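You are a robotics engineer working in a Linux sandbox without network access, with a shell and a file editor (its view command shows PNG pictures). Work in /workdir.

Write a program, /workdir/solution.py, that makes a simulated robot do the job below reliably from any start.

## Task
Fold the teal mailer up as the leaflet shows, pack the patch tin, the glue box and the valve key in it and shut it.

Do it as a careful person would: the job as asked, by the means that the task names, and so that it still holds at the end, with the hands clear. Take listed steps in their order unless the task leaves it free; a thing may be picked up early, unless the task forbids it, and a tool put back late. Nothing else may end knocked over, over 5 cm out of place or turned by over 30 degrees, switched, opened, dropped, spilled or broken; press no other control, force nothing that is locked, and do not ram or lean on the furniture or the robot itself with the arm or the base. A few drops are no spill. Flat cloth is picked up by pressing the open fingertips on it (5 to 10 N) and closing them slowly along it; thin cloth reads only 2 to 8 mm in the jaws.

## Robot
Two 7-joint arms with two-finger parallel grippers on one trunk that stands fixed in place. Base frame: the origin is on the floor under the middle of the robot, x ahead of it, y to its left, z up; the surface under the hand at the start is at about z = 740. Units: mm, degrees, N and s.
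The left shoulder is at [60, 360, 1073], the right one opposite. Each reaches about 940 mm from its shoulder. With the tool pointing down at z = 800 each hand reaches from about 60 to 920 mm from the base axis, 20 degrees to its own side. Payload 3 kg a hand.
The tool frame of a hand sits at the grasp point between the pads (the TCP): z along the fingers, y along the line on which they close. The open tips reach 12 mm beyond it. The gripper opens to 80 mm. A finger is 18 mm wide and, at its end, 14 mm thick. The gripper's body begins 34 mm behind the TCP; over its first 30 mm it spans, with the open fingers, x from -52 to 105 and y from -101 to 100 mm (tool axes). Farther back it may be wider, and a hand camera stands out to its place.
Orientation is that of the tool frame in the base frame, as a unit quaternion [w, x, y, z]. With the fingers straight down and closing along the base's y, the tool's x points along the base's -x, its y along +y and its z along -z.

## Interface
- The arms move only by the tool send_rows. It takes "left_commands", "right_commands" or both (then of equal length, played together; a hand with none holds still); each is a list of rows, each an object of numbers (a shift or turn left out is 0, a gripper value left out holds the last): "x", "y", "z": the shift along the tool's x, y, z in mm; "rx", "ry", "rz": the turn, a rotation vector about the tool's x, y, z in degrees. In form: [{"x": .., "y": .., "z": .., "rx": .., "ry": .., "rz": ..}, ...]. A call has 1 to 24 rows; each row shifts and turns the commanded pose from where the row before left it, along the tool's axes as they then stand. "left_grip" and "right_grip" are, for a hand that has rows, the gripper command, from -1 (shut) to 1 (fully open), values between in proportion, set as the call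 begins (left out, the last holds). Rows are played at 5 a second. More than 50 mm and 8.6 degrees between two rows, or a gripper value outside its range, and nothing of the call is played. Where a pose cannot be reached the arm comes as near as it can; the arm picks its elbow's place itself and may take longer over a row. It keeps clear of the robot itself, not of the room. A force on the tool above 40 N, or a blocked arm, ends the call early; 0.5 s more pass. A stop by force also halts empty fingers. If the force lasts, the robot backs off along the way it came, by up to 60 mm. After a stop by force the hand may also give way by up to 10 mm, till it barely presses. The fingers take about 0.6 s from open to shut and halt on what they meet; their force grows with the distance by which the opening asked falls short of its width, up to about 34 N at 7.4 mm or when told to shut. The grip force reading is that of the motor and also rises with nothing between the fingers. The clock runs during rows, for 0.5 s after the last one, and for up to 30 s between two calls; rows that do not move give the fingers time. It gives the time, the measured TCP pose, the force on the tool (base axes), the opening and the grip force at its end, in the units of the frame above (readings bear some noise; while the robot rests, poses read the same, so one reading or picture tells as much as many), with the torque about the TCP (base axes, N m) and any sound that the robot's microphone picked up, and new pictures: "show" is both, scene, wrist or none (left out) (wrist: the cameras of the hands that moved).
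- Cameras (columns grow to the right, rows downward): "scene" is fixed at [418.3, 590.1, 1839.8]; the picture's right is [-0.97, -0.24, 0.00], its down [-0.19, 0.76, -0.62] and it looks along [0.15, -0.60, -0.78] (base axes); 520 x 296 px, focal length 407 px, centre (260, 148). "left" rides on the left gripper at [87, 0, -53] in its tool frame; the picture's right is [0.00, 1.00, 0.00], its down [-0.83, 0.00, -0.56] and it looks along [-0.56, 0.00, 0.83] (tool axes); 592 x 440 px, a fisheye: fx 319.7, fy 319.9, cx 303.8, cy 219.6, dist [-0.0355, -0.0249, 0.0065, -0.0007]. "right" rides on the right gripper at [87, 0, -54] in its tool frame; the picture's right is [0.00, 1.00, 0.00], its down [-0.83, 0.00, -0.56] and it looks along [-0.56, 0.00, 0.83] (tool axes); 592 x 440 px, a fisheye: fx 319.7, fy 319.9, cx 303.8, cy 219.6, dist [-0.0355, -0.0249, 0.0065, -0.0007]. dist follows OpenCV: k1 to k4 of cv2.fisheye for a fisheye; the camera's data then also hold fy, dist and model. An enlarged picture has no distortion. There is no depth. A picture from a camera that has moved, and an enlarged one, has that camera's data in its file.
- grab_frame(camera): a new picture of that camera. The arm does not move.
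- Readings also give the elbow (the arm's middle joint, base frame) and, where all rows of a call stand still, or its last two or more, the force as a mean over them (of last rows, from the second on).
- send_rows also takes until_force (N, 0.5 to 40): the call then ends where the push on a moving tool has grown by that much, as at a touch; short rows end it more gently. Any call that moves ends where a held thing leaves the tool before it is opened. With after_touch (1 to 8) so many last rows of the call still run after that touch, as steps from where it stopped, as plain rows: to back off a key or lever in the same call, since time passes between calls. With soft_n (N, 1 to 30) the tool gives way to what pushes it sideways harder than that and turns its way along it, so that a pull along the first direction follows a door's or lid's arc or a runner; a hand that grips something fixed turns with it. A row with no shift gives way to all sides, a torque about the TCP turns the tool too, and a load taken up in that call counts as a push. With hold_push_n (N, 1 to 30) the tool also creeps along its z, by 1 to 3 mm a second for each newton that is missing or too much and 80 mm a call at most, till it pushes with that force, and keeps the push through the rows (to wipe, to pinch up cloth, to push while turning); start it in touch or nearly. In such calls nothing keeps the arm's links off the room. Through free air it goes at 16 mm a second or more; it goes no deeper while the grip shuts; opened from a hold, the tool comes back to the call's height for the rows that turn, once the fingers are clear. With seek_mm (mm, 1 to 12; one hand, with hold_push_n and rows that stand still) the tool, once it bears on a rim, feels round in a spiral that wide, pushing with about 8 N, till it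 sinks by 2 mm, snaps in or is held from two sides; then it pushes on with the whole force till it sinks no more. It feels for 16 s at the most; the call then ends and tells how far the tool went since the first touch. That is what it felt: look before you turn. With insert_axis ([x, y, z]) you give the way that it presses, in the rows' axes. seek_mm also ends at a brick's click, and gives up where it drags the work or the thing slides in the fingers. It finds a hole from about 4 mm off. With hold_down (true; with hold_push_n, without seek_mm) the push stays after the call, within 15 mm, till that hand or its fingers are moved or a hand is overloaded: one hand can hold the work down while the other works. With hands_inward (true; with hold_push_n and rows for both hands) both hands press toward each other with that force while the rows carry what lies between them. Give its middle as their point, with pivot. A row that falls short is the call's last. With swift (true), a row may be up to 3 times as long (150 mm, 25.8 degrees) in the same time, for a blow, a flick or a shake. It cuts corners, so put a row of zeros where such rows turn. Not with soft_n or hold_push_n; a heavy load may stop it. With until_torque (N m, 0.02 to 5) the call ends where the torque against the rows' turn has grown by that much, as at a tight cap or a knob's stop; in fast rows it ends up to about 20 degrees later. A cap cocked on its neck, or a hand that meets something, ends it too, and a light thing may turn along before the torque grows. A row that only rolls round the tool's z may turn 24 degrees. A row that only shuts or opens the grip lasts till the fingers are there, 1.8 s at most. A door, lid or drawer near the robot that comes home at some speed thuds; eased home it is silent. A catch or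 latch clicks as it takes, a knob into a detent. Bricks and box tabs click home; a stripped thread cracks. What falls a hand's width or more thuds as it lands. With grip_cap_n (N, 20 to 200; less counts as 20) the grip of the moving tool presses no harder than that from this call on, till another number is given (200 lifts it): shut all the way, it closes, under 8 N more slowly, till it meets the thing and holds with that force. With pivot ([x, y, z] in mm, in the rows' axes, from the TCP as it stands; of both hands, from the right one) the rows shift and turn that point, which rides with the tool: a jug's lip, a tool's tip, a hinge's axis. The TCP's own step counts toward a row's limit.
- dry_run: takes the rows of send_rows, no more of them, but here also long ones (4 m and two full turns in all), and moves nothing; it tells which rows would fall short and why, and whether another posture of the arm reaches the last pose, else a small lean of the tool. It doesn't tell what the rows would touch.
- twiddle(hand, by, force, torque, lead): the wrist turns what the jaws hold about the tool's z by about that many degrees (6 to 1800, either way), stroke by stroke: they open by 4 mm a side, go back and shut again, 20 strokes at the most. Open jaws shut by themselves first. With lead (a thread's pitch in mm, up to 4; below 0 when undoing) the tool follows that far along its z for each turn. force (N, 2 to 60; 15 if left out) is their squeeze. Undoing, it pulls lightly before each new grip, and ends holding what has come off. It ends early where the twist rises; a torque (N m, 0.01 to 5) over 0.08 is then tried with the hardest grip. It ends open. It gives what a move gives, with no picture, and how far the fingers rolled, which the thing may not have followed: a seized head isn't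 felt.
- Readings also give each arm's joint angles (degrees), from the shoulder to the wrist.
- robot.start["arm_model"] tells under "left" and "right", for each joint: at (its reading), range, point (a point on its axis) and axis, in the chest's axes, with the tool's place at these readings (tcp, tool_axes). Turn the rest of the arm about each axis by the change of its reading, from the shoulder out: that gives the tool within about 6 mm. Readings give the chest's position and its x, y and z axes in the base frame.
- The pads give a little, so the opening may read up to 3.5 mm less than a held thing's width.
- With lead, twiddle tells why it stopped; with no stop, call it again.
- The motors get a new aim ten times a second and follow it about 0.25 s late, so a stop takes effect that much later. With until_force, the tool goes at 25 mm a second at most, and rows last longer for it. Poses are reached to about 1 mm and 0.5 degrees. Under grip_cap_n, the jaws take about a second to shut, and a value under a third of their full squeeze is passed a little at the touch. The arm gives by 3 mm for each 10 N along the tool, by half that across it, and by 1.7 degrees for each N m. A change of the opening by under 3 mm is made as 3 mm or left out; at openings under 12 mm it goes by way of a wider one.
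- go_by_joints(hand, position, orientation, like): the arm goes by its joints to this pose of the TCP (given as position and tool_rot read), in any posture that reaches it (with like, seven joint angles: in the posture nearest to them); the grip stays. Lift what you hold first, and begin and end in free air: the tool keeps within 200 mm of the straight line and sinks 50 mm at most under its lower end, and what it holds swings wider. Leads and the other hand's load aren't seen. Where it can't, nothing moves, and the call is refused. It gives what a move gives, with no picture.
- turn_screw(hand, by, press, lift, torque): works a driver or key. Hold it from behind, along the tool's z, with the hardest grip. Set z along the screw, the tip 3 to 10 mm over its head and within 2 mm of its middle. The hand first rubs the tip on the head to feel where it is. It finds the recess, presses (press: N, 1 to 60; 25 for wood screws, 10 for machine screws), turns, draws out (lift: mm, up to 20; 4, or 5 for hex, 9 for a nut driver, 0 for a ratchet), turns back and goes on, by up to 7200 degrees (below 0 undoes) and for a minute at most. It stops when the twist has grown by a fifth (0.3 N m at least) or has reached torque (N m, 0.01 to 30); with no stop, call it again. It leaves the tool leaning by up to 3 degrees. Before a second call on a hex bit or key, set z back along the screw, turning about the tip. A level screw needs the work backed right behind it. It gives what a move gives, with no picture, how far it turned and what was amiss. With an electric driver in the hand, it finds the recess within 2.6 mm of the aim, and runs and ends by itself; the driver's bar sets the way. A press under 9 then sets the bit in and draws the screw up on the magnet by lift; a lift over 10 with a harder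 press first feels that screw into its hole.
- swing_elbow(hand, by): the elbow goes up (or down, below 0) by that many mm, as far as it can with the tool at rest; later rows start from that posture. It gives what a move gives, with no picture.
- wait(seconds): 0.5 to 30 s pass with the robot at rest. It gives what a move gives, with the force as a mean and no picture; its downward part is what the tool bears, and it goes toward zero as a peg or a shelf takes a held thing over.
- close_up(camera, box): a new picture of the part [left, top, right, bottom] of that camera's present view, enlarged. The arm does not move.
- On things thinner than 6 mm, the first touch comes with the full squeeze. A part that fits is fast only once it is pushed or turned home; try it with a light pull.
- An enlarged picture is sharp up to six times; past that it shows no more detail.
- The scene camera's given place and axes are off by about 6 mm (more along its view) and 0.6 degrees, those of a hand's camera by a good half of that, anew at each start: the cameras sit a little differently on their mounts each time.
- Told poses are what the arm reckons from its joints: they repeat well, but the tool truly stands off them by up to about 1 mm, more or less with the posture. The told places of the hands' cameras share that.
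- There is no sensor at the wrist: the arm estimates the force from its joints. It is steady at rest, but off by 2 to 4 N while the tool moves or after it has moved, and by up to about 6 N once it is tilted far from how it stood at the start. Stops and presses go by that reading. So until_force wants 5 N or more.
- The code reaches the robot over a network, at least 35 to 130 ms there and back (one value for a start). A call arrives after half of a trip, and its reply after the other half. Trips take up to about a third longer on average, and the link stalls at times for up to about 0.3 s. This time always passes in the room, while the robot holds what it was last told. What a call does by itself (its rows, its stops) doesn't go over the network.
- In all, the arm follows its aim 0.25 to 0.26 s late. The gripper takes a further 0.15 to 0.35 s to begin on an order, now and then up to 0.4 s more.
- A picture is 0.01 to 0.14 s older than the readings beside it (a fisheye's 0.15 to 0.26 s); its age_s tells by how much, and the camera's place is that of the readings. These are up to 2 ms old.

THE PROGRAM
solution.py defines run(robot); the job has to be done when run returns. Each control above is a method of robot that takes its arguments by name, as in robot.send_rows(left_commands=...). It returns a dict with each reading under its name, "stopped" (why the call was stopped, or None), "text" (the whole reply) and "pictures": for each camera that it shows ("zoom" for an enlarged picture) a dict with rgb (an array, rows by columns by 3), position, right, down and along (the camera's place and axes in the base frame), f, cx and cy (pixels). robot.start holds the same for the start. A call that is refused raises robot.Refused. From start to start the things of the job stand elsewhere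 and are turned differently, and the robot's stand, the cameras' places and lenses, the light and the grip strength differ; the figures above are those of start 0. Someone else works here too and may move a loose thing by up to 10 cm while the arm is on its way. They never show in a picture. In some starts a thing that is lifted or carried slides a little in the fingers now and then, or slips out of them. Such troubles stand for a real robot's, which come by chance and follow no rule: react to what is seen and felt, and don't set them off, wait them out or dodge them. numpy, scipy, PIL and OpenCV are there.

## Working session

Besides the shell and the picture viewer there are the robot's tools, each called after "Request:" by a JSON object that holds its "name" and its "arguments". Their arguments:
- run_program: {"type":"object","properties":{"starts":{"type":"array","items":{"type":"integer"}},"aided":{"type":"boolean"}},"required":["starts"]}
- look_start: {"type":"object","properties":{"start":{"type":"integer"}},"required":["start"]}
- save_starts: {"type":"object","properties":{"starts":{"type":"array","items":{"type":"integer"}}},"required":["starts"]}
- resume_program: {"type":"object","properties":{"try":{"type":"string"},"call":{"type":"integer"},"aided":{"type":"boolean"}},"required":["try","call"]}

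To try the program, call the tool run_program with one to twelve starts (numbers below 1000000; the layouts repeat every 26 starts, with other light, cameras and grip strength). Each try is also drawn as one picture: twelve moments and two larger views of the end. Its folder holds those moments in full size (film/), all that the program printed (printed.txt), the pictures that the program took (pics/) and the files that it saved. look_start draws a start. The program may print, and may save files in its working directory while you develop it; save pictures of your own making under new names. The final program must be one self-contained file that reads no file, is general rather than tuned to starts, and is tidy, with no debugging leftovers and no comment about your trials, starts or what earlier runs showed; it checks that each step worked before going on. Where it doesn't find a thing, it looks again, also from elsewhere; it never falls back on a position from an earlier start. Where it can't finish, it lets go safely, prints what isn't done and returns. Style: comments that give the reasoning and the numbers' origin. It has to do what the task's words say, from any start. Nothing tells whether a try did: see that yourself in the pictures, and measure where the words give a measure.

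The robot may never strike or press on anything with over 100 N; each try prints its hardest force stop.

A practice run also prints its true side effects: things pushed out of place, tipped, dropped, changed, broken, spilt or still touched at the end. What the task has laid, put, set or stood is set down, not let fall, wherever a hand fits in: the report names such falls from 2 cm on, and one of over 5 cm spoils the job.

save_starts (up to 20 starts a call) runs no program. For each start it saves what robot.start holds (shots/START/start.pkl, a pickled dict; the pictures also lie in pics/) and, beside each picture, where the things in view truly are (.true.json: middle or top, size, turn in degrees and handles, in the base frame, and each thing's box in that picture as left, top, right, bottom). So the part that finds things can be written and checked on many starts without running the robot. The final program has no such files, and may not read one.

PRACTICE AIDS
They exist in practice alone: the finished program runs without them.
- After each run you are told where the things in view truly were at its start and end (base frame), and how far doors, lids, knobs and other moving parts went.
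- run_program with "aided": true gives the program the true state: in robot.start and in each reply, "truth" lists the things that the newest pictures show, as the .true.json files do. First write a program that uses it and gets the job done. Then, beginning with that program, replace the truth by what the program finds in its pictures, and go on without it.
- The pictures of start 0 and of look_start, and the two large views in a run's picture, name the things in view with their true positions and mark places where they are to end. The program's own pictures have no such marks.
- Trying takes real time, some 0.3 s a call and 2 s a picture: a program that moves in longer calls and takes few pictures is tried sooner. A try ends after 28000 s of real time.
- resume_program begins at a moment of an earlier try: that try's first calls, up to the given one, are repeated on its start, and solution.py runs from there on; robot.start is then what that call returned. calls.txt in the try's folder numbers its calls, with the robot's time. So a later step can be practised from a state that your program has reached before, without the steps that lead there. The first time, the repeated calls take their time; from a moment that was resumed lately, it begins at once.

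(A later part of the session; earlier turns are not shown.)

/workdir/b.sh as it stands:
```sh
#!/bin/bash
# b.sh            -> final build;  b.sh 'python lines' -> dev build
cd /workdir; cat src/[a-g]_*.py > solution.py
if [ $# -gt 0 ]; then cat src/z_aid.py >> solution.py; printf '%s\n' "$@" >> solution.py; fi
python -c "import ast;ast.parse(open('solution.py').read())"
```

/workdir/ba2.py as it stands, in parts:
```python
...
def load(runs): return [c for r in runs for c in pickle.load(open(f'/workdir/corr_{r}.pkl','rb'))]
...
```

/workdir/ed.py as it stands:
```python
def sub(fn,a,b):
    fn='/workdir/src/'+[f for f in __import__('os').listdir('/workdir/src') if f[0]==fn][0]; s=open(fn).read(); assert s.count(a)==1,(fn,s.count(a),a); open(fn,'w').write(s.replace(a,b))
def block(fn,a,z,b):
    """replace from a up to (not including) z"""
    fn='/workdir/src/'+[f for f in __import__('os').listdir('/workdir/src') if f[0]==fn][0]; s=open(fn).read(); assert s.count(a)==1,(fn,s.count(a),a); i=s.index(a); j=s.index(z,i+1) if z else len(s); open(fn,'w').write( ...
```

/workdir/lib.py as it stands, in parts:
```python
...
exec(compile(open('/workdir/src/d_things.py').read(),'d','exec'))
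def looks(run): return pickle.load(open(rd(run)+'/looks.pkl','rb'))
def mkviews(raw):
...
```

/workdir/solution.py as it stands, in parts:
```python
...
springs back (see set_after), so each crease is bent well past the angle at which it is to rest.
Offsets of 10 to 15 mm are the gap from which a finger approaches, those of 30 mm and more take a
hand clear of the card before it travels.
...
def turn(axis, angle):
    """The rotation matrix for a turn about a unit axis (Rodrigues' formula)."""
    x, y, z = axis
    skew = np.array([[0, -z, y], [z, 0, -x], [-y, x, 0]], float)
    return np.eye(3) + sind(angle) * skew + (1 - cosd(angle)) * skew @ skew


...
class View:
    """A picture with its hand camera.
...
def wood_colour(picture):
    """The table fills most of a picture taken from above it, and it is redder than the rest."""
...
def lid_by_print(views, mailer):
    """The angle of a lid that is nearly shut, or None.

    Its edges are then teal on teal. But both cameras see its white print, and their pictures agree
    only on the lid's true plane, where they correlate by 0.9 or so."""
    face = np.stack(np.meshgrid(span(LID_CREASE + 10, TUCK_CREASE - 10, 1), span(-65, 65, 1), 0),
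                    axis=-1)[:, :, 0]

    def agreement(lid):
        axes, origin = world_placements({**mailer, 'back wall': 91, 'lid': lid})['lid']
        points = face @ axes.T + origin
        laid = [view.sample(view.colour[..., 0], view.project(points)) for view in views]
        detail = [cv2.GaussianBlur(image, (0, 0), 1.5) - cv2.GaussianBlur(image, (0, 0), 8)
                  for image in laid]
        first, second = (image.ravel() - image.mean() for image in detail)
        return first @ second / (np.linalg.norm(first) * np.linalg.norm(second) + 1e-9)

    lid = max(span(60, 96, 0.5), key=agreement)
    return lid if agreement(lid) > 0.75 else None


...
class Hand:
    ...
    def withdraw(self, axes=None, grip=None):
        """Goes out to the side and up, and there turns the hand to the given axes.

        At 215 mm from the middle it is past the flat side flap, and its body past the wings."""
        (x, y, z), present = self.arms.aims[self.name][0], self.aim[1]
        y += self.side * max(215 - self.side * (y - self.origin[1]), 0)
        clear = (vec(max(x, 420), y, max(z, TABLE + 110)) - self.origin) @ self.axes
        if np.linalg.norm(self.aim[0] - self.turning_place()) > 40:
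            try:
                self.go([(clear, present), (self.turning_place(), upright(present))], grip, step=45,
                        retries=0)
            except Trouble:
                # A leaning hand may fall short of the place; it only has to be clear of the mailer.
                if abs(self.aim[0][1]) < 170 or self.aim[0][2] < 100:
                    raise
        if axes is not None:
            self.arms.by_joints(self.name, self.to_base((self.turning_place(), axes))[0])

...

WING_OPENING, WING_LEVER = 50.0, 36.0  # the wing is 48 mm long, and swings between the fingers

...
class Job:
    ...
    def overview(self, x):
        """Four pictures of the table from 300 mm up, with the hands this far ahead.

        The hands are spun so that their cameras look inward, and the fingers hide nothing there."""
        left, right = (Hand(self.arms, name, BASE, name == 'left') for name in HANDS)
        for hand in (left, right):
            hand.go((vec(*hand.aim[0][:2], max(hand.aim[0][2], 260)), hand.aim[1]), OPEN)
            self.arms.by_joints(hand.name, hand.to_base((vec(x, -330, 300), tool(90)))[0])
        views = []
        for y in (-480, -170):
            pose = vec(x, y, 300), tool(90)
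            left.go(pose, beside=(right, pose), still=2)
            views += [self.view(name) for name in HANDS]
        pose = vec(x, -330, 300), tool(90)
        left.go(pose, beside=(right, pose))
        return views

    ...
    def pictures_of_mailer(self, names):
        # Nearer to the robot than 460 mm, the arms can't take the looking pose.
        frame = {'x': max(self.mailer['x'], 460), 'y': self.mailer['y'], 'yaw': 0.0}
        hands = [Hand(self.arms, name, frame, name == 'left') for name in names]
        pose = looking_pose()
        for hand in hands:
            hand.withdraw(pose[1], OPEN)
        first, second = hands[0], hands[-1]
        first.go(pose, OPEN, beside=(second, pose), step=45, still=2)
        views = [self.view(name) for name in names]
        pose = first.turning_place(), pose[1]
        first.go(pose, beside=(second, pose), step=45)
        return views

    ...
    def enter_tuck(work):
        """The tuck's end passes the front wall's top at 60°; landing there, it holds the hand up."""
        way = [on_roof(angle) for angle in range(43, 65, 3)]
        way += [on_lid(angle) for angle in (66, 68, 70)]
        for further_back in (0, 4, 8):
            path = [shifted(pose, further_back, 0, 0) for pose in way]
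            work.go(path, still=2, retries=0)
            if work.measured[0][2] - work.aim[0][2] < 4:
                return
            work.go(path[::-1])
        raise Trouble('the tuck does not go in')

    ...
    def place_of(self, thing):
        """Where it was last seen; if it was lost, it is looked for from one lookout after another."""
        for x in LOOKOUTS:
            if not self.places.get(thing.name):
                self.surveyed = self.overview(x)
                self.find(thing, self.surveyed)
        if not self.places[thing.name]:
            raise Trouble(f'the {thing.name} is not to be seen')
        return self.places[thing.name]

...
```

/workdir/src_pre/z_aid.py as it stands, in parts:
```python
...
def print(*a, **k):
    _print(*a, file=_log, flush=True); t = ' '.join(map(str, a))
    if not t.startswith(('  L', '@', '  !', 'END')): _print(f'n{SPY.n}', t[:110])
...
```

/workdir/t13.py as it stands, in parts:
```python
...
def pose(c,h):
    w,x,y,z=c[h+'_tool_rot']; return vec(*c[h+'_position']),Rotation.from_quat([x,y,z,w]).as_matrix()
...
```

```bash
cd /workdir && python - <<'E'
from ed import *
sub('g', '''"""The tuck's end passes the front wall's top at 60°; landing there, it holds the hand up."""''', '''"""The tuck's end passes the front wall's top at 60°; if it lands there, the hand lags."""''')
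sub('g', '''"""Where it was last seen; if it was lost, it is looked for from one lookout after another."""''', '''"""Where it was last seen; if it is lost, it is searched for from each lookout in turn."""''')
sub('f', "# the wing is 48 mm long, and swings between the fingers", "# the opening spans lever and lid, with 11 mm to spare")
sub('g', "# Nearer to the robot than 460 mm, the arms can't take the looking pose.", "# Nearer to the robot than 460 mm, the looking pose would cramp the arms.")
sub('e', "At 215 mm from the middle it is past the flat side flap, and its body past the wings.", "At 215 mm from the mailer's middle the fingers are past the flat side flap.")
sub('g', "so that their cameras look inward, and the fingers hide nothing there.", "so that their cameras look inward, across the table.")
sub('a', "Offsets of 10 to 15 mm are", "Offsets of 8 to 12 mm are")
E
./b.sh; cat > t33.py <<'E'
import pickle,glob,sys,cv2,numpy as np
src=open('solution.py').read().replace("    return lid if agreement(lid) > 0.75 else None","    return lid, round(float(agreement(lid)),2)")
exec(src)
for d in sorted(glob.glob('runs/073_*')):
    L=[l for l in pickle.load(open(d+'/looks.pkl','rb')) if l['kind']=='look']
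    out=[]
    for l in L[-2:]:
        vs=[]
        for c,p,png,m in l['views']:
            p={**p,'rgb':cv2.imdecode(png,1)}; vs.append(View(c,p,m,wood_colour(p)))
        out.append(lid_by_print(vs,l['est']))
    print(d,out)
E
python t33.py; cat mock.py | head -60
```

```text
runs/073_start14 [(np.float64(73.5), 0.12), (np.float64(93.0), 0.93)]
runs/073_start16 [(np.float64(82.5), 0.11), (np.float64(92.5), 0.93)]
runs/073_start17 [(np.float64(82.5), 0.11), (np.float64(92.5), 0.9)]
runs/073_start18 [(np.float64(83.0), 0.08), (np.float64(93.0), 0.92)]
runs/073_start19 [(np.float64(82.0), 0.1), (np.float64(92.5), 0.98)]
runs/073_start20 [(np.float64(83.5), 0.11), (np.float64(93.0), 0.98)]
runs/073_start21 [(np.float64(81.0), 0.07), (np.float64(93.0), 0.91)]
runs/073_start22 [(np.float64(81.0), 0.09), (np.float64(92.5), 0.92)]
runs/073_start23 [(np.float64(81.5), 0.11), (np.float64(92.5), 0.98)]
runs/073_start24 [(np.float64(83.0), 0.07), (np.float64(93.0), 0.97)]
runs/073_start25 [(np.float64(83.0), 0.11), (np.float64(92.5), 0.98)]
import sys,traceback
exec(open('/workdir/k2.py').read()); exec(compile(open('/workdir/src/g_job.py').read(),'g_job','exec'))
LIM=np.array(AM['right']['range'])
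class Mock:
    Refused=type('Refused',(Exception,),{})
    def __init__(s):
        s.q={h:vec(*AM[h]['at']) for h in HANDS}; s.cmd={h:fk(h,s.q[h])[:2] for h in HANDS}; s.w={h:80 for h in HANDS}; s.start={**s.reply(),'arm_model':AM}; s.seen=set()
    def reply(s):
        o={'stopped':None,'text':'click'*bool('roll_flap' in [x.name for x in traceback.extract_stack()] and abs(s.cmd['left'][1][2,1])+abs(s.cmd['right'][1][2,1])>.33),'time_s':0}
        for h in HANDS:
            x,y,z,w=Rotation.from_matrix(s.cmd[h][1]).as_quat(); o.update({h+'_position':s.cmd[h][0]+vec(0,0,max(0,754-s.cmd[h][0][2])*(s.cmd[h][0][2]>740)*2),h+'_tool_rot':[w,x,y,z],h+'_grip_width':s.w[h]})
        return o
    def note(s,msg):
        fr=[x for x in traceback.extract_stack() if x.filename=='g_job']; ex=[x for x in traceback.extract_stack() if x.filename=='e_arms' and x.name in('withdraw','come_to','press')]
        print(f'  {fr[-1].name}:{fr[-1].lineno} {ex[-1].name if ex else ""} {msg}')
    def check(s,hs,errs,Q):
        m=''
        for h in hs:
            if errs[h]>.004: m+=f' {h} SHORT {errs[h]*300:.0f} {s.q[h]}'
            J=np.array([q[h] for q in Q]); mg=np.minimum(J-LIM[:,0],LIM[:,1]-J).min(0)
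            if mg.min()<5: m+=f' {h} limit j{mg.argmin()+1} {mg.min():.0f}'
            if abs(J[:,5]).min()<4: m+=f' {h} j6~0'
        c=min(clear(q['left'],q['right'],1)[0] for q in Q[::2]+Q[-1:])
        if c[0]<32: q=min(Q,key=lambda q:clear(q['left'],q['right'],1)[0]); m+=f' clear {c}'+(f" {q['left']} {q['right']} {fk('left',q['left'])[2][4]} {fk('right',q['right'])[2][4]}" if 'w6' in c else '')
        if m: s.note(m)
    def send_rows(s,**k):
        hs=[h for h in HANDS if h+'_commands' in k]; errs={h:0 for h in hs}; Q=[]
        for i in range(len(k[hs[0]+'_commands'])):
            for h in hs:
                r=k[h+'_commands'][i]; p,R=s.cmd[h]; d=vec(r['x'],r['y'],r['z']); w=vec(r['rx'],r['ry'],r['rz']); assert np.linalg.norm(d)<=50 and np.linalg.norm(w)<=8.6
                s.cmd[h]=(p+R@d,R@Rotation.from_rotvec(w,degrees=True).as_matrix()); s.q[h],e=ik(h,*s.cmd[h],s.q[h],None,40); errs[h]=max(errs[h],e)
            Q.append(dict(s.q))
        for h in hs:
            if h+'_grip' in k: s.w[h]=(k[h+'_grip']+1)*40
        s.check(hs,errs,Q); return s.reply()
    def go_by_joints(s,hand,position,orientation,like):
        w,x,y,z=orientation; P=vec(*position),Rotation.from_quat([x,y,z,w]).as_matrix(); q,e=ik(hand,*P,like,vec(*like),80)
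        p0=s.cmd[hand][0]; path=np.array([fk(hand,s.q[hand]+t*(q-s.q[hand]))[0] for t in np.linspace(0,1,12)]); dev=np.linalg.norm(path-np.linspace(p0,P[0],12),axis=1).max(); sink=min(p0[2],P[0][2])-path[:,2].min()
        if dev>260: s.note(f'{hand} joint path dev {dev:.0f} sink {sink:.0f} {s.q[hand]} -> {q}')
        s.q[hand],s.cmd[hand]=q,P; s.check([hand],{hand:e},[dict(s.q)]); return s.reply()
    def wait(s,seconds): return s.reply()
def fit(s,v):
    s.mailer.update({f'{side} {n}':a for side in s.latched for n,a in LATCHED.items()})
    if abs(s.mailer['x']-s.edge[0]-79)<1 and PERT and not s.mailer['back wall']>50 and s.mailer['back wall']>5: s.mailer['x']+=PERT[0]; s.mailer['yaw']+=PERT[1]
PERT=None
def mock(edge,blank=(120,-60,-20),only=None):
    job=Job(Mock()); job.edge=(edge,0); job.mailer={'x':edge+blank[0],'y':blank[1],'yaw':blank[2],**dict.fromkeys(PANELS,0.)}
    Job.view=lambda s,c:None; Job.fit=fit; Job.pinch=staticmethod(lambda h,t:h.grip(0)); Job.calibrate=lambda s,v:None; Job.find=lambda *a:None; Job.clear_the_way=lambda *a:None
    globals()['find_blank']=lambda v:job.mailer; globals()['find_edge']=lambda v:job.edge
    job.places={'glue box':(edge+100,-420,50),'valve key':(edge+300,-300,-70),'patch tin':(edge+350,340,0)}; PL=dict(job.places); packed=set()
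    Thing.find=lambda s,*a:PL[s.name]; Thing.refine=lambda s,v,p,l:p; Job.is_packed=lambda s,t:s.places[t.name] is None
    def grip(h,o,rows=2,**k):
        h.go(h.aim,o,still=rows,**k)
        if k.get('grip_cap_n')==20: job.arms.reply[h.name+'_grip_width']=[t for t in THINGS if job.places[t.name] is None][-1].width
    Hand.grip=grip
    job.do()
if __name__=='__main__':
    for e in sys.argv[1:]:
        print('edge',e); e=[int(x) for x in e.split(',')]; PERT=e[1:]; mock(e[0])
```

```bash
cd /workdir && ./b.sh && grep -c "truth\|open(\|pickle" solution.py; md5sum solution.py; cp solution.py final_v1.py
```

```text
0
d82a7c70d7e3c83e8cc93752809bccf1  solution.py
```

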